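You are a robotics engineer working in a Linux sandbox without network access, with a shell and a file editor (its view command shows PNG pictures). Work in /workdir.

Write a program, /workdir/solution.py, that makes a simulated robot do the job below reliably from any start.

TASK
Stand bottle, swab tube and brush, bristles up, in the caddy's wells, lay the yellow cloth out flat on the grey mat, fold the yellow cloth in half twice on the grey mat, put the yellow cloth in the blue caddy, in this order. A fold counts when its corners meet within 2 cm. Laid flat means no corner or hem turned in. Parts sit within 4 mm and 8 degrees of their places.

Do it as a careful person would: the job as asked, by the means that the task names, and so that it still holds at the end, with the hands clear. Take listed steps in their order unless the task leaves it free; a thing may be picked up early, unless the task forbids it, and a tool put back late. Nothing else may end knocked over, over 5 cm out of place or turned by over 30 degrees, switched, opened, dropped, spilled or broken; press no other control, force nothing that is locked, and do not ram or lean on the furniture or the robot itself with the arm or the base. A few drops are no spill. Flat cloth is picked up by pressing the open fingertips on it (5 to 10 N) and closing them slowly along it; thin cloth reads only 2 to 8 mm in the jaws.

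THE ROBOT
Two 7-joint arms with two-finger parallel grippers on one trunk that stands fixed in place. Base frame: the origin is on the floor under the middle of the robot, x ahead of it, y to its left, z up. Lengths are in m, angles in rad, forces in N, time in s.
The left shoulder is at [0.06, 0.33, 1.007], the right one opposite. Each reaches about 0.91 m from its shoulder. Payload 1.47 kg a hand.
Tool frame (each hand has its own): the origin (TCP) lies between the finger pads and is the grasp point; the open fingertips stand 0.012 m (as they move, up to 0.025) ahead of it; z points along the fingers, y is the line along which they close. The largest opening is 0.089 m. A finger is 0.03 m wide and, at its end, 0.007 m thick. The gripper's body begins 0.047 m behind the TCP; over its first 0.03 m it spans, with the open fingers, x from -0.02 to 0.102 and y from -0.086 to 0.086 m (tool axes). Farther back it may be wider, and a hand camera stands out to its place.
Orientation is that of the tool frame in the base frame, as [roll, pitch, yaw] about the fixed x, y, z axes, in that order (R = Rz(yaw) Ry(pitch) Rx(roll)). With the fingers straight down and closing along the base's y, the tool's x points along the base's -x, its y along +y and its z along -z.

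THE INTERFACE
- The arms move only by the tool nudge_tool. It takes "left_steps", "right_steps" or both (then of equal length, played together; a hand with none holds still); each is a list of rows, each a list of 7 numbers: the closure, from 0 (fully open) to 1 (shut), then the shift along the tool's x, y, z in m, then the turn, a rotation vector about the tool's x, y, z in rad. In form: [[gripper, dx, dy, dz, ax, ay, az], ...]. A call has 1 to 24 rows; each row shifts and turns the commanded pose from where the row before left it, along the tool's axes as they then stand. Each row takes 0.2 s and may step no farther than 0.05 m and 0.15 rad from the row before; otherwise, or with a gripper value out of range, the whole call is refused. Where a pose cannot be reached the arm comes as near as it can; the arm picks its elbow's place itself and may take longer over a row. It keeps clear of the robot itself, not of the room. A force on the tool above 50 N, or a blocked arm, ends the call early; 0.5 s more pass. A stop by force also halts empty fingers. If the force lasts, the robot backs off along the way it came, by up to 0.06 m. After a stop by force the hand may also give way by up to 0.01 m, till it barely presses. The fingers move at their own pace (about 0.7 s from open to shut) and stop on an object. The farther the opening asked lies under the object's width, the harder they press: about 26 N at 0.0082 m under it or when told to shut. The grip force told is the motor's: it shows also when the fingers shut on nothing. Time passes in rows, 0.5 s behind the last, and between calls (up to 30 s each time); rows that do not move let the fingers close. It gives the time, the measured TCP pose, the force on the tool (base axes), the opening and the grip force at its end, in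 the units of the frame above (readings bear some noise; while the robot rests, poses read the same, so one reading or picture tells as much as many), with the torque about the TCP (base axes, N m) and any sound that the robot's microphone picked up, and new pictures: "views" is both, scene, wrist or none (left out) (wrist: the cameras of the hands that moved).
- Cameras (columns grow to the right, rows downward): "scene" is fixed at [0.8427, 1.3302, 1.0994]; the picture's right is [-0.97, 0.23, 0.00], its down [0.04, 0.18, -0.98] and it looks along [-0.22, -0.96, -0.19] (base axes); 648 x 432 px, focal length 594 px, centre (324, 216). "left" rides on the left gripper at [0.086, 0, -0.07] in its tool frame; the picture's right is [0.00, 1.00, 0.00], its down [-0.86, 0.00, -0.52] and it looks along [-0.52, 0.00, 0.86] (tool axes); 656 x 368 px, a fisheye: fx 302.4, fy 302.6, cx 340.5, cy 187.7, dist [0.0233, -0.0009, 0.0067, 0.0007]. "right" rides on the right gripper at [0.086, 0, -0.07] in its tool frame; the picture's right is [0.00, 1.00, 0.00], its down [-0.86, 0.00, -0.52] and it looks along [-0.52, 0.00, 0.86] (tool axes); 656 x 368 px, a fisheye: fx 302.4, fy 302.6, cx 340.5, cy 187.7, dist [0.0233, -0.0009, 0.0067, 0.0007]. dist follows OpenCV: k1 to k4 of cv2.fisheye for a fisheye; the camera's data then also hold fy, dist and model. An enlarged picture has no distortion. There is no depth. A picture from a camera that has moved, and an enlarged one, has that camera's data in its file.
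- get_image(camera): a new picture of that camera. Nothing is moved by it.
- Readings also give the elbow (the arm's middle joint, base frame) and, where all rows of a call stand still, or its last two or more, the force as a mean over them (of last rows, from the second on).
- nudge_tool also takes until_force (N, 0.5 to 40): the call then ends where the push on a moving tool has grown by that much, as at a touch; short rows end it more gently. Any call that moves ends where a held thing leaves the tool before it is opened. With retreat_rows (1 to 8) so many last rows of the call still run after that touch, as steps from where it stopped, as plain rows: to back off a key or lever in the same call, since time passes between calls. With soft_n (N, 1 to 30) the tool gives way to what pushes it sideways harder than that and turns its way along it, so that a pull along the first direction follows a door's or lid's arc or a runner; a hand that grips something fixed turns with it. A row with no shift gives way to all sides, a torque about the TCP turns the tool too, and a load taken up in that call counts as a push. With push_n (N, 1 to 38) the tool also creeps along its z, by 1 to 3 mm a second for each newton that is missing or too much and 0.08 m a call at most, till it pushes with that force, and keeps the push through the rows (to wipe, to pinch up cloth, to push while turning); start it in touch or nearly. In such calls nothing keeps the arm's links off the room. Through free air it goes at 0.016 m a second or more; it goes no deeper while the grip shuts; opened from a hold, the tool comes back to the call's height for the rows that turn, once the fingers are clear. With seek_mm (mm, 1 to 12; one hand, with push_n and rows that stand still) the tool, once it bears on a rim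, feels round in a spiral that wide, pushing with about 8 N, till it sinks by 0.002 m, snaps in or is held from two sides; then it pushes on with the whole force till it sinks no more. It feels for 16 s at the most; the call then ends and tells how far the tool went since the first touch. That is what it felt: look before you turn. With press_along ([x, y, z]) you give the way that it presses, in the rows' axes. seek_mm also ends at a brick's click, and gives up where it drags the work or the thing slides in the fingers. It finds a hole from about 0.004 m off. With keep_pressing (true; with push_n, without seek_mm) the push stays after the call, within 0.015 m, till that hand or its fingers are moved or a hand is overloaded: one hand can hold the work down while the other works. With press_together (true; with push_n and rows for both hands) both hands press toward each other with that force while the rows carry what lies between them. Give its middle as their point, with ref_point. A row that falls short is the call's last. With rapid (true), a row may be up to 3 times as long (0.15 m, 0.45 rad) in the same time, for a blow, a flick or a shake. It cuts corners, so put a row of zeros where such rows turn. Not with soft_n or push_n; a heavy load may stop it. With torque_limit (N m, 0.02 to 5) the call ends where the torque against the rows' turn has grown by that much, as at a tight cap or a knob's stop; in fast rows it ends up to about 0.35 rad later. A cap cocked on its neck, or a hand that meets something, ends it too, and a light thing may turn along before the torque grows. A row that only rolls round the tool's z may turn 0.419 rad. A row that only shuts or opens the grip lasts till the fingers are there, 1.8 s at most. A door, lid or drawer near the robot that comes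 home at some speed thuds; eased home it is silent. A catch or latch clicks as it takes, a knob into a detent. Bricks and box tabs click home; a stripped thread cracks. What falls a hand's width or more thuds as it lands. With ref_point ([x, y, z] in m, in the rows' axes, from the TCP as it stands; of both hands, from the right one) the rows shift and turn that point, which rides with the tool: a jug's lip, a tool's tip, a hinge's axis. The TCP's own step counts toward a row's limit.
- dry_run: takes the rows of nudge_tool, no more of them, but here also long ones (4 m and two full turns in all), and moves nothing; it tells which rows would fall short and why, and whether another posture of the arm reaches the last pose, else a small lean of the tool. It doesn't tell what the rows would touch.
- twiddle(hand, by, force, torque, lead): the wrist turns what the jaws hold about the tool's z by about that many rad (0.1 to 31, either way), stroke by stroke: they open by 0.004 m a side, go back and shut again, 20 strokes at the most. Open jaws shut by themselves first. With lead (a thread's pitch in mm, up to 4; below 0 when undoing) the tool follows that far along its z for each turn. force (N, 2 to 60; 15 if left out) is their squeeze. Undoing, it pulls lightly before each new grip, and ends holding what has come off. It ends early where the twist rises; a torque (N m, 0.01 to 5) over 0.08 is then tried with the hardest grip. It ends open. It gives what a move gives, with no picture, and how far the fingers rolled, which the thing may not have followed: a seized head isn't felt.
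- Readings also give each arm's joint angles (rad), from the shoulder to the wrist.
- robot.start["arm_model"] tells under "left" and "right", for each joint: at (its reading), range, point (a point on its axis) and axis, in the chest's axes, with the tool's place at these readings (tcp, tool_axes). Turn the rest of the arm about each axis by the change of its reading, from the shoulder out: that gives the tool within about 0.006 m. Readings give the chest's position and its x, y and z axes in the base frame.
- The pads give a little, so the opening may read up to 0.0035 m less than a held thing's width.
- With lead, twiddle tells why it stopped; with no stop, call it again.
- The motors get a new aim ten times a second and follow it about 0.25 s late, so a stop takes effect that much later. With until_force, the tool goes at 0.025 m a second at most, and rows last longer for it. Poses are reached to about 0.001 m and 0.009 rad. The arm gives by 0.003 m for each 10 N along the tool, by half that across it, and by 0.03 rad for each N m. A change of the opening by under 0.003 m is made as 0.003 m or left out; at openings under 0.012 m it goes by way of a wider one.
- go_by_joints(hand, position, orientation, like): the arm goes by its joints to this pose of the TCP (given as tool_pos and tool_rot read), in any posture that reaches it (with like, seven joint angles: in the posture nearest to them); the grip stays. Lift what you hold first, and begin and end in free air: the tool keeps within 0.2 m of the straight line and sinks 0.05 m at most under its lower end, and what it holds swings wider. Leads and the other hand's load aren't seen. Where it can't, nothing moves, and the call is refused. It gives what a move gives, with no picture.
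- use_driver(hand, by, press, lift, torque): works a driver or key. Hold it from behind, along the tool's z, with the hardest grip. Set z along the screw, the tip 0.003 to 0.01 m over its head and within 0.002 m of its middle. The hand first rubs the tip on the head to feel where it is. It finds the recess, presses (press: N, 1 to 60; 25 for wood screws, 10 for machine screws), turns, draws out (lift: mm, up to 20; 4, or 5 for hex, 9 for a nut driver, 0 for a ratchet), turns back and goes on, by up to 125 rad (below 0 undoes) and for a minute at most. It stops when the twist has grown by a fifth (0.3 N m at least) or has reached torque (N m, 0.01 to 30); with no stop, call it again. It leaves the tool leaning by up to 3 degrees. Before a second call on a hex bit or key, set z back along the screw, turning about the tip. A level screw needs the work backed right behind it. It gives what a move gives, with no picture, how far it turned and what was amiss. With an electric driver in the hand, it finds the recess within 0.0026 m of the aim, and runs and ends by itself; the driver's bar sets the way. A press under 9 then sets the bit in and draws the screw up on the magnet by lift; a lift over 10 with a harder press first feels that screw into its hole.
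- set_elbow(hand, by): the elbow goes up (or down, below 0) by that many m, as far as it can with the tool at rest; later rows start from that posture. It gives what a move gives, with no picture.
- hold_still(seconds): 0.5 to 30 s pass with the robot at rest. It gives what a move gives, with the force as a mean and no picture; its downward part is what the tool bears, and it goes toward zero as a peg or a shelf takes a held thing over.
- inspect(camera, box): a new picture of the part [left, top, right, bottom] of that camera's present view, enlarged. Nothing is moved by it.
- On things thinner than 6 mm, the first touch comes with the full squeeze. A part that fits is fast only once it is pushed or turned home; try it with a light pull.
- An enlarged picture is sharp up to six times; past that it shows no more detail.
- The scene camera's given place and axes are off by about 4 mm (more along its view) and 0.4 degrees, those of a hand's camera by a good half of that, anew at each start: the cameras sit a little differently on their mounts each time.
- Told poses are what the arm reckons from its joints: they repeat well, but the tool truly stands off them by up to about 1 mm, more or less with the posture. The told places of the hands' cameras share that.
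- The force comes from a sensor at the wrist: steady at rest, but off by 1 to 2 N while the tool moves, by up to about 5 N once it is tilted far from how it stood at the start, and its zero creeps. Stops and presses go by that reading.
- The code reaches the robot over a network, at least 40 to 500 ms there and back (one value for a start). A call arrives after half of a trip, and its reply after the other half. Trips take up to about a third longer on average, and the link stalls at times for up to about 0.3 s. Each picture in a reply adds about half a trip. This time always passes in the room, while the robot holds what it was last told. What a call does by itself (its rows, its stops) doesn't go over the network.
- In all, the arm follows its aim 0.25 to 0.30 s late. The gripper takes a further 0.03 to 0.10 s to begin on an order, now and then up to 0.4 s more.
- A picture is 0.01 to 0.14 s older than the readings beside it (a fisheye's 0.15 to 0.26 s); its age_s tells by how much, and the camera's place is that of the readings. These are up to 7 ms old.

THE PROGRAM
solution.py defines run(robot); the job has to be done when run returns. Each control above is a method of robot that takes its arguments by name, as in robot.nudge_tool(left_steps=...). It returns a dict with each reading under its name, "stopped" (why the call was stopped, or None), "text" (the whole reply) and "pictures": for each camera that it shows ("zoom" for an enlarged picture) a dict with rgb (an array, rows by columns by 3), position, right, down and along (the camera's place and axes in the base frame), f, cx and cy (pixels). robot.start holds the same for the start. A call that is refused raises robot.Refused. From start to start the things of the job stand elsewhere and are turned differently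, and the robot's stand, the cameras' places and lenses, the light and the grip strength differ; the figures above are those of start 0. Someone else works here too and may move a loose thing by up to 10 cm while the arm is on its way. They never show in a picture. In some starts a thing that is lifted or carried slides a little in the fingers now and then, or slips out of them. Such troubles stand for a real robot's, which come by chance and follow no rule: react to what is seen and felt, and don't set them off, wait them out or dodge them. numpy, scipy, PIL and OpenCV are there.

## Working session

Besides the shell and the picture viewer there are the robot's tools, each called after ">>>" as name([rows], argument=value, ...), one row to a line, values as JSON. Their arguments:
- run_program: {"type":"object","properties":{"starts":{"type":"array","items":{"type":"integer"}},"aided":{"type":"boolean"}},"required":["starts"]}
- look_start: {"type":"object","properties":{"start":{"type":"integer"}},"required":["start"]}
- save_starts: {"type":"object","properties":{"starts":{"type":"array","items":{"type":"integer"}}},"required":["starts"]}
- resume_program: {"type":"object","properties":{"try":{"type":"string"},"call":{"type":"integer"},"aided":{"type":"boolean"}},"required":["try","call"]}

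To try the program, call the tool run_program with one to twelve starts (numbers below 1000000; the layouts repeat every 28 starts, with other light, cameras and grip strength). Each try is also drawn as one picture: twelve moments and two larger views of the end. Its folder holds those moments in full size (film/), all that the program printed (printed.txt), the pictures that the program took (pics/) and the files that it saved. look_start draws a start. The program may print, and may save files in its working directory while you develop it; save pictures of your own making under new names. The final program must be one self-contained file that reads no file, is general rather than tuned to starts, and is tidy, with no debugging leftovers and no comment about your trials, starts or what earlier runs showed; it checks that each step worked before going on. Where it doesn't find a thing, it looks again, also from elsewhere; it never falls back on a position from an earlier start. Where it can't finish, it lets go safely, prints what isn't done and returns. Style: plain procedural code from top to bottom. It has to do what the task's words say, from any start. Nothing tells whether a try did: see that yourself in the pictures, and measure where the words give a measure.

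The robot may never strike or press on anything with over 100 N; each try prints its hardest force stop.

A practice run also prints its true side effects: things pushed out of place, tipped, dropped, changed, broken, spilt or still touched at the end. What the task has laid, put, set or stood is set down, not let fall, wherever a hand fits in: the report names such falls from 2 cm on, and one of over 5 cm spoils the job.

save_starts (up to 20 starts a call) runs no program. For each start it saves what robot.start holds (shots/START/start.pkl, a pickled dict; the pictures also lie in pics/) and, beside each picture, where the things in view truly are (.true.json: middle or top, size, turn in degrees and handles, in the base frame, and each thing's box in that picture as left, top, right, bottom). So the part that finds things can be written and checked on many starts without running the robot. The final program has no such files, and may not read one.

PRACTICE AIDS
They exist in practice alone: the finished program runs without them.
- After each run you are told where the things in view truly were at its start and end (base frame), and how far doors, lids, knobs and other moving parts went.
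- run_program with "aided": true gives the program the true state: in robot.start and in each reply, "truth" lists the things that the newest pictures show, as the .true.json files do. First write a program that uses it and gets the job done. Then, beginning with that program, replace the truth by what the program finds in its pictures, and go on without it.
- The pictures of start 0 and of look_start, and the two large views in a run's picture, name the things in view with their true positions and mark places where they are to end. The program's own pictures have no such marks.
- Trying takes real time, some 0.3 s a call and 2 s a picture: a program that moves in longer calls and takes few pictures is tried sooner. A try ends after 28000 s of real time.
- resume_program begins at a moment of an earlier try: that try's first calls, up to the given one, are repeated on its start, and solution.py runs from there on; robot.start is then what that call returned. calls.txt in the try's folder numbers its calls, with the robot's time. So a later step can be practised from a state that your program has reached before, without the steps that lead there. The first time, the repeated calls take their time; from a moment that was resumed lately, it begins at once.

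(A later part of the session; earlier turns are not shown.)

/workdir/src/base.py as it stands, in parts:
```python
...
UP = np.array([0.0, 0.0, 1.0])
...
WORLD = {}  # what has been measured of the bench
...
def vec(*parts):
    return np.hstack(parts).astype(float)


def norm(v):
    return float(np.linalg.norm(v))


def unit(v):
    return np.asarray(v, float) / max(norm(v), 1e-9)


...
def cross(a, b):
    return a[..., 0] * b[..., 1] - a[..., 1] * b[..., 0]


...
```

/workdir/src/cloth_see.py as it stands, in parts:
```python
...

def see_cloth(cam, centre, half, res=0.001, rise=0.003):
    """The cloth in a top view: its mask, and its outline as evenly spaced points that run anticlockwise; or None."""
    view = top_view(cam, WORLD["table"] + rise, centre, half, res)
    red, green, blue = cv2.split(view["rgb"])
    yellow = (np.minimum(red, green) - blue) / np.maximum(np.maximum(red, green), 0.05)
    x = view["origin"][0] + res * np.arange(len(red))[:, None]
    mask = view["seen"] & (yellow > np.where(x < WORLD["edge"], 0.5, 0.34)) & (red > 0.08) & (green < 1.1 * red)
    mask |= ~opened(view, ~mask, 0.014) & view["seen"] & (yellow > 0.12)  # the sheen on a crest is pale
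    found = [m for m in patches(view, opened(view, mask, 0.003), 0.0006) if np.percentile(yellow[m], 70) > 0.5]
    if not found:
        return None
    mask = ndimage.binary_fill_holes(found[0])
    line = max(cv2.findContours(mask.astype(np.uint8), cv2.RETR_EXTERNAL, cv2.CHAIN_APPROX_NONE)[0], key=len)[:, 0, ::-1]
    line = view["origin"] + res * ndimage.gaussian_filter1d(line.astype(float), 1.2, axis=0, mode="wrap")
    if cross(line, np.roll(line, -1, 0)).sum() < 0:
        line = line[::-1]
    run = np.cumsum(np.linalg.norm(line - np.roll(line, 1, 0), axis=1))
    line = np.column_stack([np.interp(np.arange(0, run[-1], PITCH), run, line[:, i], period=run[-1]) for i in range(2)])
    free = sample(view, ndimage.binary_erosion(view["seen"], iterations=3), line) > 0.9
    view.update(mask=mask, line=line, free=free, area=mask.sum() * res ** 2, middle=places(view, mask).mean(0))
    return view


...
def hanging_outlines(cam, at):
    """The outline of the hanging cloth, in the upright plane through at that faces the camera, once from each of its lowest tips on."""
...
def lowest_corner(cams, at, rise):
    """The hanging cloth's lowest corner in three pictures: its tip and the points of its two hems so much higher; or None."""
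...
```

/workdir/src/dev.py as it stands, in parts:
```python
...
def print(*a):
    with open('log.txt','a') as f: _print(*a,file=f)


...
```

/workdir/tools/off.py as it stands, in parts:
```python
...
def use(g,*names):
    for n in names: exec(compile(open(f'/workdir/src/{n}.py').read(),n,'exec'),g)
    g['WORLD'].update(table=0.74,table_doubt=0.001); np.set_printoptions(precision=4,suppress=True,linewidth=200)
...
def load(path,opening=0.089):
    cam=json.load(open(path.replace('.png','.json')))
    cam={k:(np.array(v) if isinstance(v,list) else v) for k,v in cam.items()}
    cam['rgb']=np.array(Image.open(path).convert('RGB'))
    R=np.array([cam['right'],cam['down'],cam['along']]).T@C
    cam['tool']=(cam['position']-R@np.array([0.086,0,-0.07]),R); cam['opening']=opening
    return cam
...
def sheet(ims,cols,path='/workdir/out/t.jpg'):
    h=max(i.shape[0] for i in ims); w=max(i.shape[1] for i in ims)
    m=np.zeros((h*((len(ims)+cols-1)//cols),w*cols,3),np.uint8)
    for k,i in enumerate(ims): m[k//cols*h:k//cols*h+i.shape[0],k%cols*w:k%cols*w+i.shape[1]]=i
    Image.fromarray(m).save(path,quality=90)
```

```bash
cd /workdir; cat src/base.py; cat src/main.py src/d1.py src/c25.py; cat tools/hang.py
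```

```text
"""Stand bottle, swab tube and brush in the caddy, then spread, fold and put away the yellow cloth."""
from itertools import product

import cv2
import numpy as np
from scipy import ndimage, optimize
from scipy.spatial.transform import Rotation as Rot

HANDS = ("left", "right")
SIGN = {"left": 1, "right": -1}
SHOULDER = {"left": np.array([0.06, 0.33, 1.007]), "right": np.array([0.06, -0.33, 1.007])}
UP = np.array([0.0, 0.0, 1.0])
OPEN = 0.089
CAMERA = np.array([0.086, 0.0, -0.07])  # a hand camera's place in its tool frame
LOOK_TILT = 0.545  # the tool's lean at which its camera looks straight down

NOW = {}  # the newest readings
GRIP = {}  # the closure last asked of each hand
RIG = {}  # the robot and what has been measured of its cameras
WORLD = {}  # what has been measured of the bench


class Trouble(Exception):
    """A step cannot be finished."""


# ---------------------------------------------------------------- geometry

def vec(*parts):
    return np.hstack(parts).astype(float)


def norm(v):
    return float(np.linalg.norm(v))


def unit(v):
    return np.asarray(v, float) / max(norm(v), 1e-9)


def toward(angle):
    return np.array([np.cos(angle), np.sin(angle)])


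def bearing(v):
    return float(np.arctan2(v[1], v[0]))


def wrap(angle):
    return (angle + np.pi) % (2 * np.pi) - np.pi


def cross(a, b):
    return a[..., 0] * b[..., 1] - a[..., 1] * b[..., 0]


def rotv(v):
    return Rot.from_rotvec(v).as_matrix()


def lean(heading, tilt):
    """Tool axes with the camera toward heading, the fingers leaning that way by tilt and closing level."""
    return rotv([0, 0, heading]) @ rotv([0, -tilt, 0]) @ np.diag([1.0, -1.0, -1.0])


def outward(hand, xy):
    return bearing(np.asarray(xy)[:2] - SHOULDER[hand][:2])


def spare_reach(hand, p, R):
    """How far the arm is from being stretched out at this tool pose."""
    back = p - 0.247 * R[:, 2] - SHOULDER[hand]
    return 0.649 - norm(back - 0.076 * unit(back - (back @ R[:, 2]) * R[:, 2]))


def tip_ahead(opening):
    """How far the fingertips stand ahead of the TCP."""
    return float(np.interp(opening, [0, 0.022, 0.045, 0.067, OPEN], [0.0246, 0.025, 0.0236, 0.0195, 0.0123]))


def tip_drop(R, opening):
    """How far the fingertips' lowest corner lies under the TCP."""
    return -R[2, 2] * tip_ahead(opening) + 0.015 * abs(R[2, 0])


def closure(opening):
    return 1 - opening / OPEN


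def gap_to_segment(p, a, b):
    t = np.clip((p - a) @ (b - a) / max((b - a) @ (b - a), 1e-12), 0, 1)
    return np.linalg.norm(p - a - np.multiply.outer(t, b - a), axis=-1)


# ---------------------------------------------------------------- motion

def call(name, **args):
    reply = getattr(RIG["robot"], name)(**args)
    NOW.update(reply)
    return reply


def pose(hand):
    return vec(NOW[hand + "_tool_pos"]), Rot.from_euler("xyz", NOW[hand + "_tool_rot"]).as_matrix()


def width(hand):
    return NOW[hand + "_gripper_width"]


def play(rows, **options):
    """Play rows for one or both hands; returns why they were stopped, or None."""
    total = len(next(iter(rows.values())))
    size = int(np.ceil(total / np.ceil(total / 24)))
    for k in range(0, total, size):
        part = {h + "_steps": np.array(rows[h][k:k + size], float).tolist() for h in rows}
        if call("nudge_tool", **part, **options)["stopped"]:
            break
    return NOW["stopped"]


def move(paths, step=0.045, turn=0.14, rest=0, **options):
    """Follow paths, hand -> [(position, axes), ...]; two hands pass their n-th poses together."""
    at = {h: pose(h) for h in paths}
    rows = {h: [] for h in paths}
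    for k in range(max(len(path) for path in paths.values())):
        goal = {h: path[min(k, len(path) - 1)] for h, path in paths.items()}
        spin = {h: Rot.from_matrix(at[h][1].T @ goal[h][1]).as_rotvec() for h in paths}
        n = int(max(max(norm(goal[h][0] - at[h][0]) / step, norm(spin[h]) / turn) for h in paths)) + 1
        for h in paths:
            p, R = at[h]
            for _ in range(n):
                rows[h].append([GRIP[h], *(R.T @ (goal[h][0] - p) / n), *(spin[h] / n)])
                R = R @ rotv(spin[h] / n)
            at[h] = goal[h]
    for h in paths:
        rows[h] += [[GRIP[h], 0, 0, 0, 0, 0, 0]] * rest
    return play(rows, **options)


def go(hand, p, R=None, **options):
    return move({hand: [(p, pose(hand)[1] if R is None else R)]}, **options)


def shift(hand, by, **options):
    return go(hand, pose(hand)[0] + by, **options)


def jaws(hands, to, rows=1, **options):
    """Bring the closure of one hand, or of several, to a value in so many rows."""
    steps = {}
    for h in [hands] if isinstance(hands, str) else hands:
        steps[h] = [[g, 0, 0, 0, 0, 0, 0] for g in np.linspace(GRIP[h], to, rows + 1)[1:]]
        GRIP[h] = to
    return play(steps, **options)


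def within_reach(hand, p, R):
    """p, drawn toward the shoulder as far as the arm needs."""
    p = vec(p)
    while spare_reach(hand, p, R) < 0.012 and norm((p - SHOULDER[hand])[:2]) > 0.3:
        p[:2] -= 0.004 * toward(outward(hand, p))
    return p


def twist(hand, p, R):
    """How far the camera's side is turned from pointing away from the shoulder."""
    return wrap(bearing(np.cross(UP, R[:, 1])) - outward(hand, p))


def unwind(hand, p, R, wrist=None):
    """Go to a pose by the joints, the elbow up and the wrist's joints near the given angles, or else untwisted."""
    like = [-SIGN[hand] * outward(hand, p), 0.1, 0.0, 2.0, *(wrist or (0.0, 0.8, SIGN[hand] * twist(hand, p, R)))]
    try:
        call("go_by_joints", hand=hand, position=p.tolist(), orientation=Rot.from_matrix(R).as_euler("xyz").tolist(), like=like)
    except RIG["robot"].Refused as why:
        print('   refused', why)  # DEV
        go(hand, p, R)


def travel(hand, p, R, over=0.17, **options):
    """Go to a pose by a way that keeps the TCP so far over the bench between its ends."""
    p0, R0 = pose(hand)
    z = WORLD["table"] + over
    way = [(within_reach(hand, vec(p0[:2], z), R0), R0)] if p0[2] < z - 0.005 else []
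    high = within_reach(hand, vec(p[:2], max(p[2], z)), R)
    last = [(p, R)] if norm(p - high) > 0.001 else []
    if abs(twist(hand, p, R)) < 1.7 and abs(twist(hand, p, R) - twist(hand, p0, R0)) < 2.4:
        if move({hand: way + [(high, R)] + last}, **options) or norm(pose(hand)[0] - p) < 0.01:
            return NOW["stopped"]
        print('travel fell short', hand, pose(hand)[0], p, NOW[hand + "_joint angles"])  # DEV
        p0, R0 = pose(hand)
        way = [(within_reach(hand, vec(p0[:2], z), R0), R0)] if p0[2] < z - 0.005 else []
    if way:
        move({hand: way})
    unwind(hand, high, R)
    return move({hand: [(p, R)]}, **options)


def view_pose(hand, xy, height, heading=None):
    """The tool pose that puts the hand's camera so high over xy, or as near as the arm reaches."""
    R = lean(outward(hand, xy) if heading is None else heading, LOOK_TILT)
    return within_reach(hand, vec(xy[:2], WORLD["table"] + height) - R @ CAMERA, R), R


def park_pose(hand):
    xy = vec(0.50, 0.50 if hand == "left" else -0.36)
    return vec(xy, WORLD["table"] + 0.26), lean(0, LOOK_TILT)


def park(hand, plain=False):
    """Send a hand to its own side; its arm is untwisted there if asked, or if it needs it."""
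    if norm(pose(hand)[0] - park_pose(hand)[0]) > 0.02:
        travel(hand, *park_pose(hand))
    joints = NOW[hand + "_joint angles"]
    print('park', hand, joints)  # DEV
    if plain or max(abs(joints[2]), abs(joints[4]), abs(joints[6])) > 1.6:
        unwind(hand, *park_pose(hand))


def other(hand):
    return "right" if hand == "left" else "left"


def make_room(hand, xy):
    """Send the other hand away if it is near where this one is going."""
    if gap_to_segment(pose(other(hand))[0][:2], pose(hand)[0][:2], xy[:2]) < 0.36:
        park(other(hand))


# ---------------------------------------------------------------- pictures

def picture(hand):
    """A picture from a hand at rest, with the measured error of its mount taken out."""
    cam = dict(call("get_image", camera=hand)["pictures"][hand], tool=pose(hand), opening=width(hand))
    return corrected(cam, RIG[hand])


def corrected(cam, error):
    """error: the camera's shift and turn in the tool frame and the share by which its focal length is off."""
    R = cam["tool"][1]
    turn = rotv(R @ error[3:6])
    out = dict(cam, position=cam["position"] + R @ error[:3], f=cam["f"] * (1 + error[6]), fy=cam["fy"] * (1 + error[6]))
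    out.update({k: turn @ cam[k] for k in ("right", "down", "along")})
    return out


def look(hand, xy, height, heading=None):
    make_room(hand, xy)
    GRIP[hand] = 0.0
    travel(hand, *view_pose(hand, xy, height, heading), over=min(0.17, height - 0.104), rest=2)
    return picture(hand)


def project(cam, points):
    d = np.asarray(points, float) - cam["position"]
    x, y, z = d @ cam["right"], d @ cam["down"], d @ cam["along"]
    r = np.hypot(x, y)
    a = np.arctan2(r, z)
    s = a * np.polyval([*cam["dist"][::-1], 1], a * a) / np.maximum(r, 1e-9)
    return np.stack([cam["cx"] + cam["f"] * x * s, cam["cy"] + cam["fy"] * y * s], -1)


def clear_view(cam):
    """The pixels that the hand's own fingers do not hide."""
    mask = np.ones(cam["rgb"].shape[:2], np.uint8)
    p, R = cam["tool"]
    half, tip = cam["opening"] / 2, tip_ahead(cam["opening"])
    for side in (-1, 1):
        for x, y0, y1, z0, z1 in ((0.017, -0.002, 0.01, tip - 0.03, tip + 0.002), (0.018, -0.002, 0.016, tip - 0.06, tip - 0.022),
                                  (0.022, -0.002, 0.04, tip - 0.09, tip - 0.045)):
            box = np.array([[a, side * (half + b), c] for a in (-x, x) for b in (y0, y1) for c in (z0, z1)])
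            cv2.fillConvexPoly(mask, cv2.convexHull(project(cam, p + box @ R.T).astype(np.int32)), 0)
    v, u = np.indices(mask.shape)
    mask[np.hypot(u - cam["cx"], v - cam["cy"]) > 1.08 * cam["f"]] = 0
    return mask


def balanced(cam):
    """The picture scaled so that the white bench reads about 1 in each colour."""
    rgb = cv2.GaussianBlur(cam["rgb"], (0, 0), 0.6).astype(np.float32)
    flat = rgb[::3, ::3].reshape(-1, 3)
    pale = flat[flat.min(1) > 0.68 * flat.max(1)]
    return rgb / pale[pale.sum(1) >= np.percentile(pale.sum(1), 85)].mean(0)


def top_view(cam, z, centre, half, res):
    """The picture as a map of the level plane at z: rows go along x, columns along y."""
    half = np.broadcast_to(half, 2)
    origin = np.asarray(centre)[:2] - half
    X, Y = np.meshgrid(*(origin[i] + res * np.arange(int(2 * half[i] / res) + 1) for i in range(2)), indexing="ij")
    uv = project(cam, np.dstack([X, Y, np.full_like(X, z)])).astype(np.float32)
    rgb = cv2.remap(balanced(cam), uv, None, cv2.INTER_LINEAR)
    seen = cv2.remap(clear_view(cam), uv, None, cv2.INTER_NEAREST) > 0
    return {"rgb": rgb, "seen": seen, "origin": origin, "res": res, "z": z, "eye": cam["position"]}


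def places(view, mask):
    return view["origin"] + view["res"] * np.argwhere(mask)


def sample(view, layer, xy):
    index = np.moveaxis((np.asarray(xy) - view["origin"]) / view["res"], -1, 0)
    return ndimage.map_coordinates(np.asarray(layer, np.float32), index, order=1)


def coloured(view, colour):
    hue, sat, val = cv2.split(cv2.cvtColor(view["rgb"], cv2.COLOR_RGB2HSV))
    mid, span, least = {"red": (0, 16, 0.4), "brown": (32, 16, 0.3), "yellow": (45, 17, 0.3), "cloth": (48, 8, 0.62),
                        "green": (135, 35, 0.25), "blue": (220, 22, 0.35)}[colour]
    return view["seen"] & (np.abs((hue - mid + 180) % 360 - 180) < span) & (sat > least) & (val > 0.1)


def patches(view, mask, least):
    """The connected parts of a mask that cover at least so many square metres, largest first."""
    labels, count = ndimage.label(mask)
    areas = np.bincount(labels.ravel(), minlength=count + 1)[1:] * view["res"] ** 2
    return [labels == k + 1 for k in np.argsort(-areas) if areas[k] >= least]


def opened(view, mask, size):
    n = 2 * int(size / view["res"] / 2) + 1
    return cv2.morphologyEx(mask.astype(np.uint8), cv2.MORPH_OPEN, cv2.getStructuringElement(cv2.MORPH_ELLIPSE, (n, n))) > 0


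def box_of(points):
    """Middle, direction of the long side, length and breadth of the least rectangle round points."""
    c = cv2.boxPoints(cv2.minAreaRect((points * 1000).astype(np.float32))).astype(float) / 1000
    a, b = sorted((c[1] - c[0], c[2] - c[1]), key=norm, reverse=True)
    return c.mean(0), unit(a), norm(a), norm(b)
# ---------------------------------------------------------------- the job

def let_go_of_all():
    """Set down whatever a hand still holds and take both hands clear."""
    for hand in HANDS:
        if GRIP[hand] == 1 and width(hand) > 0.01:
            set_down(hand, "bottle")
    if "wells" in WORLD:
        put_down()
    for hand in HANDS:
        park(hand)


def run(robot):
    RIG.update(robot=robot, left=np.zeros(7), right=np.zeros(7))
    NOW.update(robot.start)
    GRIP.update(left=0.0, right=0.0)
    WORLD.update(table=0.74, table_doubt=0.01, done=[], things={}, heap=np.zeros((0, 4)))
    dev_setup(robot)  # DEV
    try:
        get_ready()
        for name in ITEMS:
            put_away(name)
            show('done ' + name)  # DEV
        put_cloth_away()
        WORLD["done"].append("yellow cloth")
        find_wells_again()
        for name in ITEMS:
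            if not in_well(name):
                WORLD["done"].remove(name)
                put_away(name)
    except (Trouble, robot.Refused) as trouble:
        print("Stopped:", trouble)
    let_go_of_all()
    left_over = [name for name in [*ITEMS, "yellow cloth"] if name not in WORLD["done"]]
    print("Not put away: " + ", ".join(left_over) if left_over else "All is in the caddy.")
    dev_end()  # DEV
def dev_setup(robot):
    VAR.update(t0=_tm.time(), limit=1000, short=0.007)
    print(VAR)

def dev_end():
    cl('end'); print('real', _tm.time()-VAR['t0'], 'sim', NOW['time'])

_find_cloth=find_cloth
def find_cloth():
    if NOW['time']>VAR['limit']: raise Trouble('dev limit')
    return _find_cloth()
def run(robot):
    dev_begin(robot); t0=_tm.time()
    cloth_only(0.08); VAR.update(limit=170,short=0.007)
    park('left',True); park('right',True)
    try:
        put_cloth_away()
    except Trouble as e:
        print('TROUBLE',e)
    print('real',_tm.time()-t0,NOW['time'])

def fold_lengthwise(square): raise Trouble('FLAT')
def smooth(*a): raise Trouble('OPEN')
_eh=expose_hem
def expose_hem(view):
    if NOW['time']>60: raise Trouble('dev limit')
    return _eh(view)
def pinch(*a): raise Trouble('PAIR')
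import sys,pickle,glob; sys.path.insert(0,'/workdir/tools')
from off import *
use(globals(),'base','bench')
def draw(f):
    if f.endswith('png'): return cv2.resize(cv2.imread(f)[...,::-1],(330,220))
    cam,t,hands=pickle.load(open(f,'rb'))[:3]
    im=np.ascontiguousarray(cam['rgb']).copy()
    for k,c in enumerate(t['own_corners']):
        u=tuple((project(cam,c)).astype(int).tolist())
        cv2.circle(im,u,2,(255,0,0),-1); cv2.putText(im,str(k),u,0,0.45,(0,0,255),1)
    im=im[:,175:505]
    im=(im[::-1,::-1] if cam['down'][2]>0 else im).copy()
    cv2.putText(im,f.split('/')[-2][4:]+' '+f.split('snap_')[-1][:-4],(2,12),0,0.4,(255,0,255),1)
    return im
sheet([draw(f) for f in sys.argv[2:]],int(sys.argv[1]))
```

```bash
cd /workdir; sed -n 272,298p src/cloth_move.py; python3 tools/hang.py 6 runs/075_start2/snap_0[2-9]h.pkl runs/075_start2/snap_1[0-3]h.pkl runs/075_start21/snap_0[2-7]h.pkl; ls runs/075_start2/
```

```text
    def by_loop(turn):
        return hold_pose(first, axis, height, outward(first, axis) + turn)

    def by_corner(turn):
        return hold_pose(second, axis, height, outward(second, axis) + turn, 1.0)

    if not (draw([{first: hold_pose(first, start + 0.3 * (axis - start), 0.3, heading_of(first))}, {first: by_loop(0)}], 0.03)
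            and take_hanging(second, by_loop, WORLD["table"] + 0.28, False)):
        return
    span = max(0.75 * norm(pose("left")[0] - pose("right")[0]), 0.17)
    if not swing_level({first: hold_pose(first, axis + vec(0, SIGN[first] * (span - 0.05)), 0.15, outward(first, axis) + SIGN[first] * 1.2),
                        second: hold_pose(second, axis + vec(0, SIGN[second] * 0.05), 0.2, outward(second, axis), 1.0)}):
        return
    cl('handed'); show('handed'); print(NOW[second + "_joint angles"])  # DEV
    jaws(first, closure(0.05), rows=3)
    VAR[first] = False  # DEV
    shift(first, vec(0, SIGN[first] * 0.08, 0.08))
    park(first)
    if not (draw([{second: by_corner(0)}], 0.03) and take_hanging(first, by_corner, WORLD["table"] + 0.14, True)):
        return
    span, turn = norm(pose("left")[0] - pose("right")[0]) - 0.012, WORLD["mat"][2] + 0.3

    def both(back, height):
        middle = on_mat(0.07, 0.06) - back * toward(turn)
        return {h: hold_pose(h, middle + SIGN[h] * span / 2 * toward(turn + np.pi / 2), height, turn + SIGN[h] * 1.3) for h in HANDS}

    if swing_level(both(0.17, 0.3)):
calls.txt
film
film.png
log.txt
pics
printed.txt
snap_01o.pkl
snap_02h.pkl
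snap_03h.pkl
snap_04h.pkl
snap_05h.pkl
snap_06h.pkl
snap_07h.pkl
snap_08h.pkl
snap_09h.pkl
snap_10h.pkl
snap_11h.pkl
snap_12h.pkl
snap_13h.pkl
snap_14h.pkl
snap_15h.pkl
snap_16h.pkl
snap_17h.pkl
snap_18h.pkl
snap_19h.pkl
snap_20h.pkl
snap_21h.pkl
snap_22h.pkl
snap_23o.pkl
solution.py
sv_01.png
sv_02.png
```

View /workdir/out/t.jpg

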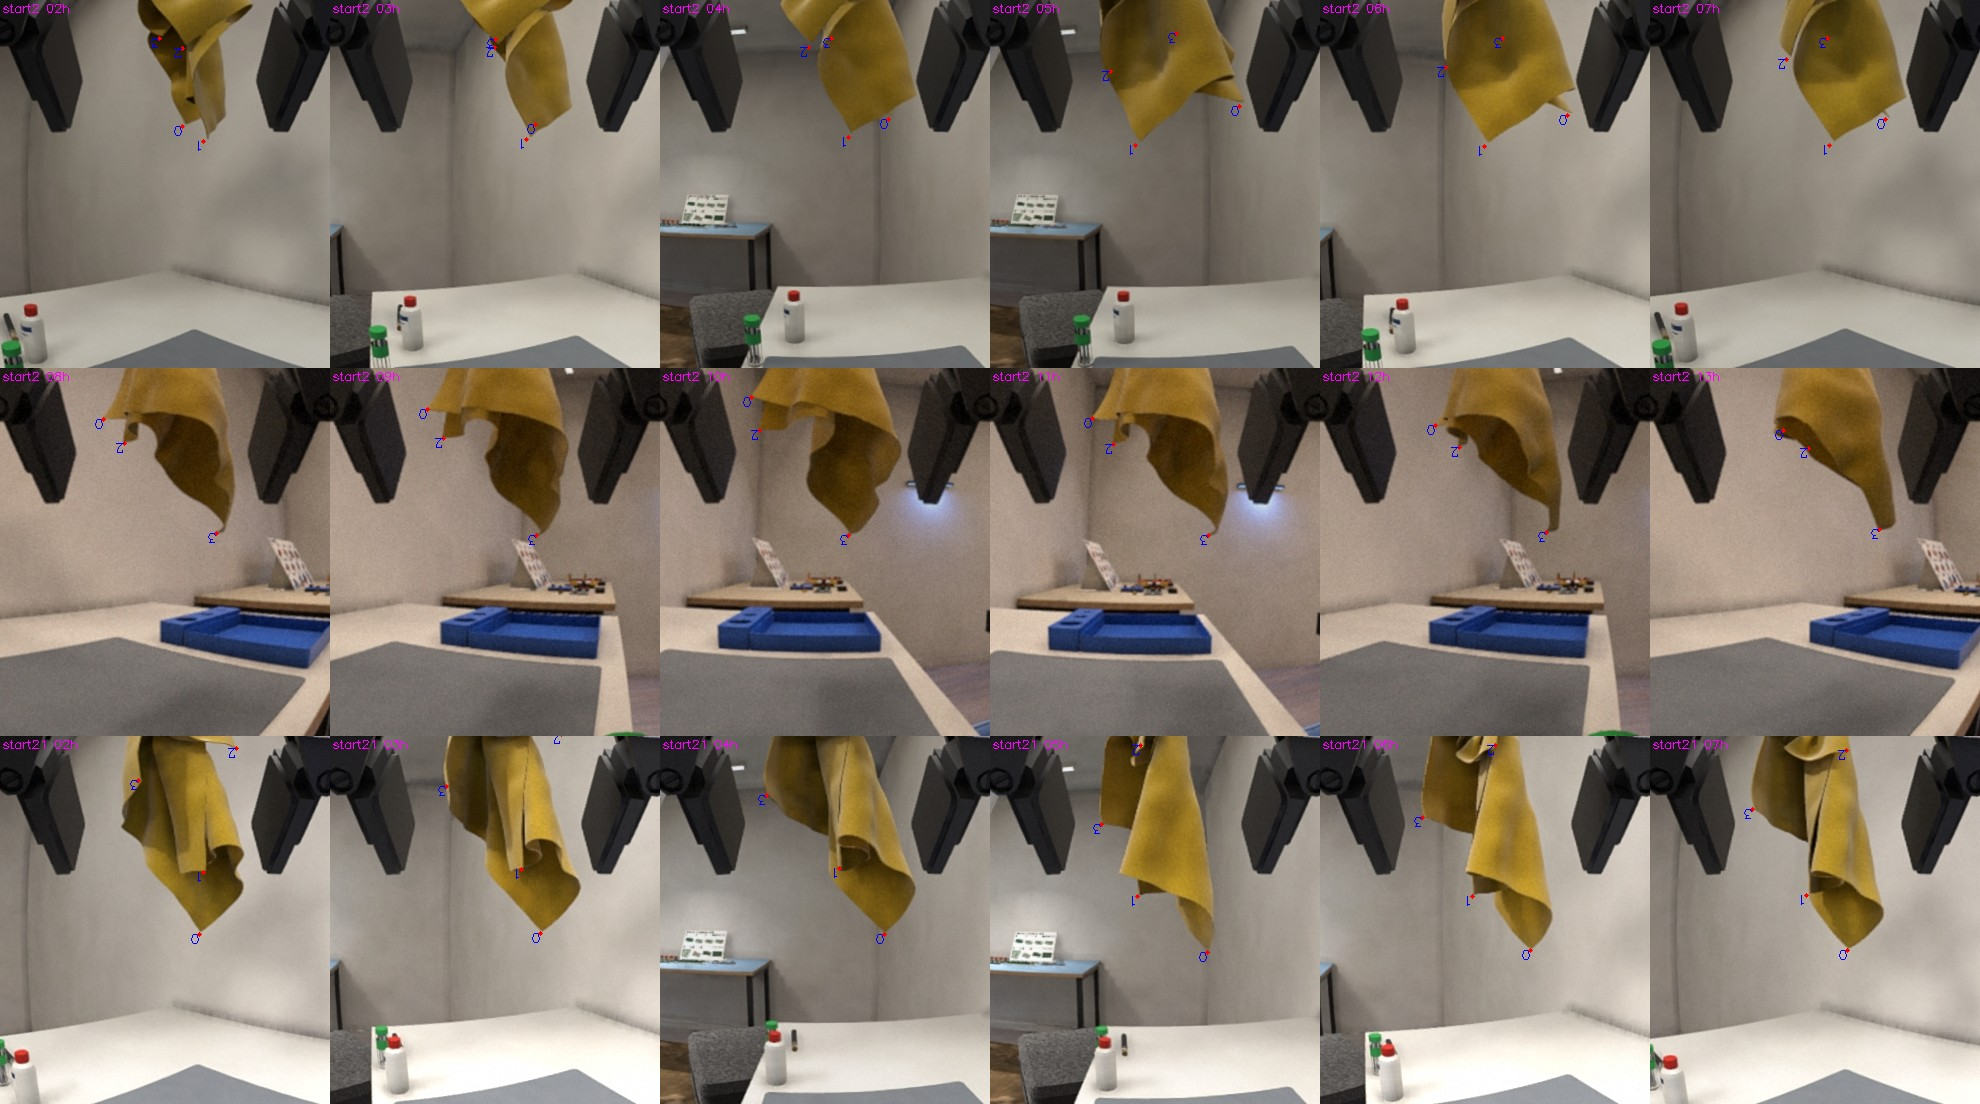

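```bash
cd /workdir; cat tools/off.py; cat > tools/h2.py <<'EOF'
import sys,pickle,glob; sys.path.insert(0,'/workdir/tools')
from off import *
use(globals(),'base','bench','cloth_see')
WORLD.update(table=0.74,edge=0.495,mat=vec(0.71,0.08,0))
def near_corner(p): return ''
ims=[]
for f in sys.argv[1:]:
    cam,t,hands=pickle.load(open(f,'rb'))[:3]
    c=np.array(t['own_corners']); low=c[c[:,2].argmin()]
    at=vec(0.63,0.06,low[2])
    ls=hanging_outlines(cam,at)
    print(f,low,[l[0].round(3).tolist() for l in ls], [round(1000*norm(np.cross(unit(l[0]-cam['position']),low-cam['position']))) for l in ls])
    facing = vec(unit((cam["position"] - at)[:2]), 0)
    axes, level = np.array([UP, np.cross(facing, UP), facing]), WORLD["table"] * UP
    laid = dict(cam, **{k: axes @ cam[k] for k in ("right", "down", "along")})
    laid.update(position=axes @ (cam["position"] - at) + level, tool=(axes @ (cam["tool"][0] - at) + level, axes @ cam["tool"][1]))
    view = see_cloth(laid, vec(0, 0), 0.2, rise=0.0)
    im=(np.clip(view['rgb'],0,1)*255).astype(np.uint8); im[~view['seen']]//=3
    for p,fr in zip(((view['line']-view['origin'])/view['res']).astype(int),view['free']): im[p[0],p[1]]=(255,0,0) if fr else (0,0,255)
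    ims.append(im[::-1].copy())
sheet(ims,4)
EOF
python3 tools/h2.py runs/075_start21/snap_0[2-7]h.pkl runs/075_start2/snap_0[2-4]h.pkl runs/075_start2/snap_1[1-3]h.pkl
```

```text
# offline access to the program's functions and to saved pictures
import json,glob,numpy as np,cv2,os
from PIL import Image
from scipy.spatial.transform import Rotation as Rot
def use(g,*names):
    for n in names: exec(compile(open(f'/workdir/src/{n}.py').read(),n,'exec'),g)
    g['WORLD'].update(table=0.74,table_doubt=0.001); np.set_printoptions(precision=4,suppress=True,linewidth=200)
C=np.array([[0,1,0],[-0.8567,0,-0.5158],[-0.5158,0,0.8567]])
def load(path,opening=0.089):
    cam=json.load(open(path.replace('.png','.json')))
    cam={k:(np.array(v) if isinstance(v,list) else v) for k,v in cam.items()}
    cam['rgb']=np.array(Image.open(path).convert('RGB'))
    R=np.array([cam['right'],cam['down'],cam['along']]).T@C
    cam['tool']=(cam['position']-R@np.array([0.086,0,-0.07]),R); cam['opening']=opening
    return cam
def u8(view):
    im=np.clip(view['rgb']*215,0,255).astype(np.uint8); im[~view['seen']]//=2; im[~view['seen'],0]+=90; return np.ascontiguousarray(im)
def px(view,xy):
    r,c=(np.asarray(xy)[:2]-view['origin'])/view['res']; return int(round(c)),int(round(r))
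def sheet(ims,cols,path='/workdir/out/t.jpg'):
    h=max(i.shape[0] for i in ims); w=max(i.shape[1] for i in ims)
    m=np.zeros((h*((len(ims)+cols-1)//cols),w*cols,3),np.uint8)
    for k,i in enumerate(ims): m[k//cols*h:k//cols*h+i.shape[0],k%cols*w:k%cols*w+i.shape[1]]=i
    Image.fromarray(m).save(path,quality=90)
runs/075_start21/snap_02h.pkl [0.69  0.074 1.026] [[0.655, 0.038, 1.033]] [8]
runs/075_start21/snap_03h.pkl [0.69  0.074 1.026] [[0.674, 0.043, 1.032]] [6]
runs/075_start21/snap_04h.pkl [0.691 0.075 1.026] [[0.688, 0.059, 1.032]] [6]
runs/075_start21/snap_05h.pkl [0.682 0.066 1.021] [[0.672, 0.059, 1.054]] [35]
runs/075_start21/snap_06h.pkl [0.681 0.066 1.021] [[0.663, 0.047, 1.036]] [16]
runs/075_start21/snap_07h.pkl [0.681 0.066 1.021] [[0.655, 0.038, 1.028]] [6]
runs/075_start2/snap_02h.pkl [0.652 0.026 1.077] [[0.65, 0.043, 1.1]] [24]
runs/075_start2/snap_03h.pkl [0.652 0.027 1.077] [[0.691, 0.037, 1.109]] [35]
runs/075_start2/snap_04h.pkl [0.653 0.026 1.077] [[0.661, 0.06, 1.092]] [8]
runs/075_start2/snap_11h.pkl [0.576 0.036 0.918] [[0.577, 0.059, 0.934]] [20]
runs/075_start2/snap_12h.pkl [0.576 0.035 0.918] [[0.574, 0.038, 0.945]] [27]
runs/075_start2/snap_13h.pkl [0.576 0.036 0.918] [[0.582, 0.019, 0.928]] [8]
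```

View /workdir/out/t.jpg

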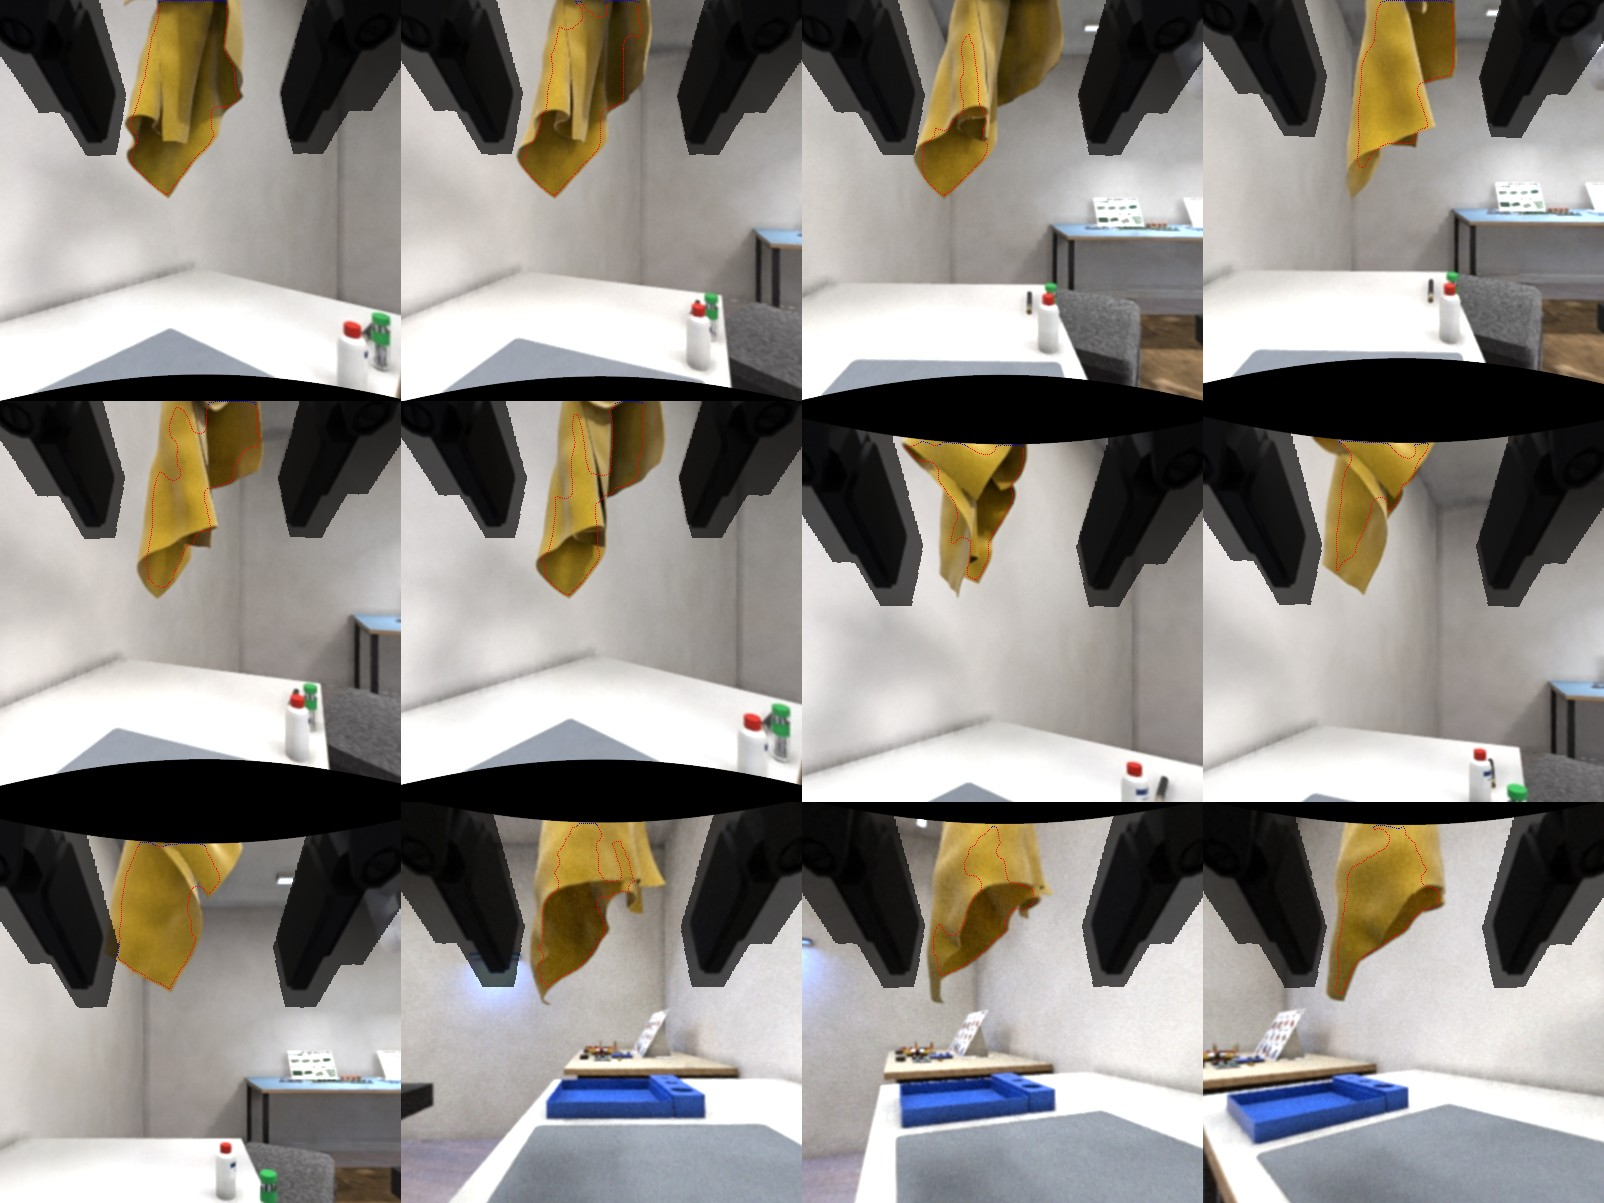

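```bash
cd /workdir; python3 - <<'EOF'
s=open('src/cloth_see.py').read()
s=s.replace('def see_cloth(cam, centre, half, res=0.001, rise=0.003):','def see_cloth(cam, centre, half, res=0.001, rise=0.003, least=None):')
s=s.replace('(yellow > np.where(x < WORLD["edge"], 0.5, 0.34))','(yellow > (least or np.where(x < WORLD["edge"], 0.5, 0.34)))')
s=s.replace('see_cloth(laid, vec(0, 0), 0.2, rise=0.0)','see_cloth(laid, vec(0, 0), 0.2, rise=0.0, least=0.22)')
open('src/cloth_see.py','w').write(s)
s=open('tools/h2.py').read()
s=s.replace('rise=0.0)','rise=0.0, least=0.22)')
open('tools/h2.py','w').write(s)
EOF
python3 tools/h2.py runs/075_start21/snap_0[5-7]h.pkl runs/075_start2/snap_0[2-4]h.pkl runs/075_start2/snap_1[1-3]h.pkl runs/075_start5/snap_0[2-4]h.pkl
cat > tools/h3.py <<'EOF'
import sys,pickle,glob; sys.path.insert(0,'/workdir/tools')
from off import *
use(globals(),'base','bench','cloth_see')
WORLD.update(table=0.74,edge=0.495,mat=vec(0.71,0.08,0))
def near_corner(p):
    d=np.linalg.norm(C4-p,axis=1); return f'c{d.argmin()}:{d.min()*1000:.0f}'
for d in sys.argv[1:]:
    fs=sorted(glob.glob(d+'/snap_*h.pkl')); print(d)
    for k in range(0,len(fs)-2,3):
        L=[pickle.load(open(f,'rb')) for f in fs[k:k+3]]
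        C4=np.array(L[1][1]['own_corners']); low=C4[C4[:,2].argmin()]
        print(fs[k][-7:],end='')
        lowest_corner([l[0] for l in L],vec(0.63,0.06,low[2]),0.025)
EOF
python3 tools/h3.py runs/075_start{2,5,11,15,20,21} | grep -v '^   tips' | cut -c1-220
```

```text
runs/075_start21/snap_05h.pkl [0.682 0.066 1.021] [[0.68, 0.059, 1.026]] [4]
runs/075_start21/snap_06h.pkl [0.681 0.066 1.021] [[0.67, 0.044, 1.025]] [3]
runs/075_start21/snap_07h.pkl [0.681 0.066 1.021] [[0.655, 0.038, 1.026]] [5]
runs/075_start2/snap_02h.pkl [0.652 0.026 1.077] [[0.664, 0.031, 1.088], [0.65, 0.043, 1.096]] [9, 22]
runs/075_start2/snap_03h.pkl [0.652 0.027 1.077] [[0.667, 0.046, 1.086]] [6]
runs/075_start2/snap_04h.pkl [0.653 0.026 1.077] [[0.66, 0.06, 1.089]] [6]
runs/075_start2/snap_11h.pkl [0.576 0.036 0.918] [[0.572, 0.059, 0.925]] [13]
runs/075_start2/snap_12h.pkl [0.576 0.035 0.918] [[0.569, 0.037, 0.92]] [7]
runs/075_start2/snap_13h.pkl [0.576 0.036 0.918] [[0.583, 0.019, 0.921]] [3]
runs/075_start5/snap_02h.pkl [0.673 0.012 1.032] [[0.674, 0.021, 1.039]] [9]
runs/075_start5/snap_03h.pkl [0.673 0.013 1.032] [[0.681, 0.04, 1.048]] [16]
runs/075_start5/snap_04h.pkl [0.673 0.014 1.032] [[0.678, 0.059, 1.038]] [6]
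runs/075_start2
02h.pkl   tips [(array([0.6558, 0.0249, 1.083 ]), 0.0031), (array([0.6612, 0.0491, 1.0906]), 0.0092)]
   lowest [0.6563 0.0256 1.0832] c1:8 [([52.0, 18.0, 38.0], 0.0071), ([-12.0, 22.0, 30.0], 0.0069)]
05h.pkl   tips [(array([0.6217, 0.0198, 1.0731]), 0.0005)]
   lowest [0.6225 0.0208 1.0735] c1:6 [([27.0, -32.0, 20.0], 0.0041), ([-14.0, 11.0, 27.0], 0.0022)]
08h.pkl   tips [(array([0.5985, 0.0039, 0.9246]), 0.0044)]
   lowest [0.5982 0.0058 0.9241] c3:9 [([-22.0, 23.0, 20.0], 0.0027), ([24.0, 12.0, 25.0], 0.0054)]
11h.pkl   tips [(array([0.5687, 0.0444, 0.9214]), 0.0056)]
14h.pkl   tips [(array([0.5734, 0.0487, 0.9176]), 0.0023)]
   lowest [0.5721 0.0437 0.9185] c3:8 [([7.0, -41.0, 34.0], 0.0059), ([1.0, 37.0, 20.0], 0.0037)]
17h.pkl   tips [(array([0.5741, 0.0486, 0.9196]), 0.0068)]
20h.pkl   tips [(array([0.5733, 0.0531, 0.9195]), 0.0064)]
runs/075_start5
02h.pkl   tips [(array([0.6687, 0.0175, 1.0408]), 0.0061)]
05h.pkl   tips [(array([0.6295, 0.004 , 1.029 ]), 0.0013)]
   lowest [0.6295 0.0039 1.0293] c1:6 [([23.0, 15.0, 28.0], 0.0019), ([-30.0, 13.0, 25.0], 0.0007)]
08h.pkl   tips [(array([0.5997, 0.0144, 1.0219]), 0.0011)]
   lowest [0.599  0.0134 1.0223] c1:4 [([29.0, 4.0, 26.0], 0.0021), ([-16.0, 27.0, 28.0], 0.0005)]
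11h.pkl   tips [(array([ 0.6727, -0.0033,  1.0424]), 0.0074)]
14h.pkl   tips [(array([0.6525, 0.0025, 1.038 ]), 0.0072)]
runs/075_start11
02h.pkl   tips [(array([0.6855, 0.0307, 1.0806]), 0.0084)]
05h.pkl   tips [(array([0.6669, 0.0095, 1.0709]), 0.0012)]
   lowest [0.6669 0.0094 1.071 ] c1:2 [([29.0, 0.0, 30.0], 0.0043), ([-21.0, 3.0, 24.0], 0.0016)]
08h.pkl   tips [(array([0.6453, 0.0026, 1.0644]), 0.0007)]
   lowest [0.6459 0.0023 1.0648] c1:2 [([35.0, -7.0, 29.0], 0.0038), ([-19.0, 9.0, 25.0], 0.0016)]
11h.pkl   tips [(array([0.6785, 0.0458, 1.0788]), 0.0072)]
14h.pkl   tips [(array([0.6805, 0.0242, 1.0763]), 0.006)]
runs/075_start15
02h.pkl   tips []
05h.pkl   tips [(array([0.6755, 0.0293, 1.0502]), 0.0059), (array([ 0.6295, -0.0031,  1.0501]), 0.008)]
08h.pkl   tips [(array([0.6799, 0.0703, 1.039 ]), 0.0007)]
   lowest [0.6799 0.0703 1.039 ] c1:4 [([5.0, -20.0, 27.0], 0.0009), ([-28.0, 27.0, 26.0], 0.0006)]
11h.pkl   tips [(array([0.6848, 0.0432, 1.0489]), 0.0015), (array([0.6573, 0.0148, 1.0522]), 0.0082)]
   lowest [0.6847 0.0424 1.0486] c1:5 [([-6.0, -16.0, 25.0], 0.0008), ([-36.0, -2.0, 24.0], 0.0073)]
14h.pkl   tips [(array([0.6696, 0.0257, 1.0473]), 0.0078), (array([ 0.6405, -0.0037,  1.0516]), 0.0087), (array([0.6344, 0.0009, 1.0514]), 0.0061)]
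runs/075_start20
02h.pkl   tips [(array([0.6726, 0.103 , 1.0635]), 0.0006)]
   lowest [0.6726 0.103  1.0631] c0:3 [([9.0, -30.0, 22.0], 0.001), ([-22.0, -3.0, 24.0], 0.0011)]
05h.pkl   tips [(array([0.6969, 0.0647, 1.0636]), 0.0024)]
   lowest [0.6959 0.0632 1.0639] c0:6 [([-4.0, -18.0, 25.0], 0.0025), ([-22.0, 13.0, 25.0], 0.0031)]
08h.pkl   tips [(array([0.6966, 0.065 , 1.0638]), 0.0022)]
   lowest [0.6967 0.0646 1.0638] c0:4 [([-5.0, -20.0, 25.0], 0.0028), ([-22.0, 11.0, 26.0], 0.0023)]
11h.pkl   tips [(array([0.6965, 0.0627, 1.0641]), 0.002)]
   lowest [0.6974 0.064  1.064 ] c0:4 [([-6.0, -20.0, 26.0], 0.002), ([-23.0, 13.0, 26.0], 0.0018)]
14h.pkl   tips [(array([0.6961, 0.0641, 1.0638]), 0.0023)]
   lowest [0.6957 0.0622 1.0641] c0:7 [([-5.0, -17.0, 25.0], 0.0023), ([-22.0, 14.0, 26.0], 0.0027)]
runs/075_start21
02h.pkl   tips [(array([0.6908, 0.07  , 1.0296]), 0.0006)]
   lowest [0.6913 0.0715 1.0294] c0:4 [([17.0, -25.0, 25.0], 0.0009), ([-29.0, -1.0, 25.0], 0.0006)]
05h.pkl   tips [(array([0.6799, 0.0602, 1.0246]), 0.001)]
   lowest [0.6821 0.0643 1.0243] c0:4 [([-5.0, -43.0, 26.0], 0.0016), ([-21.0, 13.0, 26.0], 0.0017)]
08h.pkl   tips [(array([0.6811, 0.0628, 1.0247]), 0.001)]
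   lowest [0.6808 0.063  1.0245] c0:6 [([-4.0, -40.0, 25.0], 0.0007), ([-18.0, 17.0, 26.0], 0.0011)]
11h.pkl   tips [(array([0.6818, 0.0643, 1.0246]), 0.0007)]
   lowest [0.6818 0.0643 1.0244] c0:4 [([-3.0, -42.0, 25.0], 0.0005), ([-20.0, 14.0, 26.0], 0.0014)]
14h.pkl   tips [(array([0.6828, 0.063 , 1.0248]), 0.0012)]
   lowest [0.6804 0.0608 1.0249] c0:6 [([-3.0, -40.0, 25.0], 0.0008), ([-19.0, 16.0, 26.0], 0.0023)]
```

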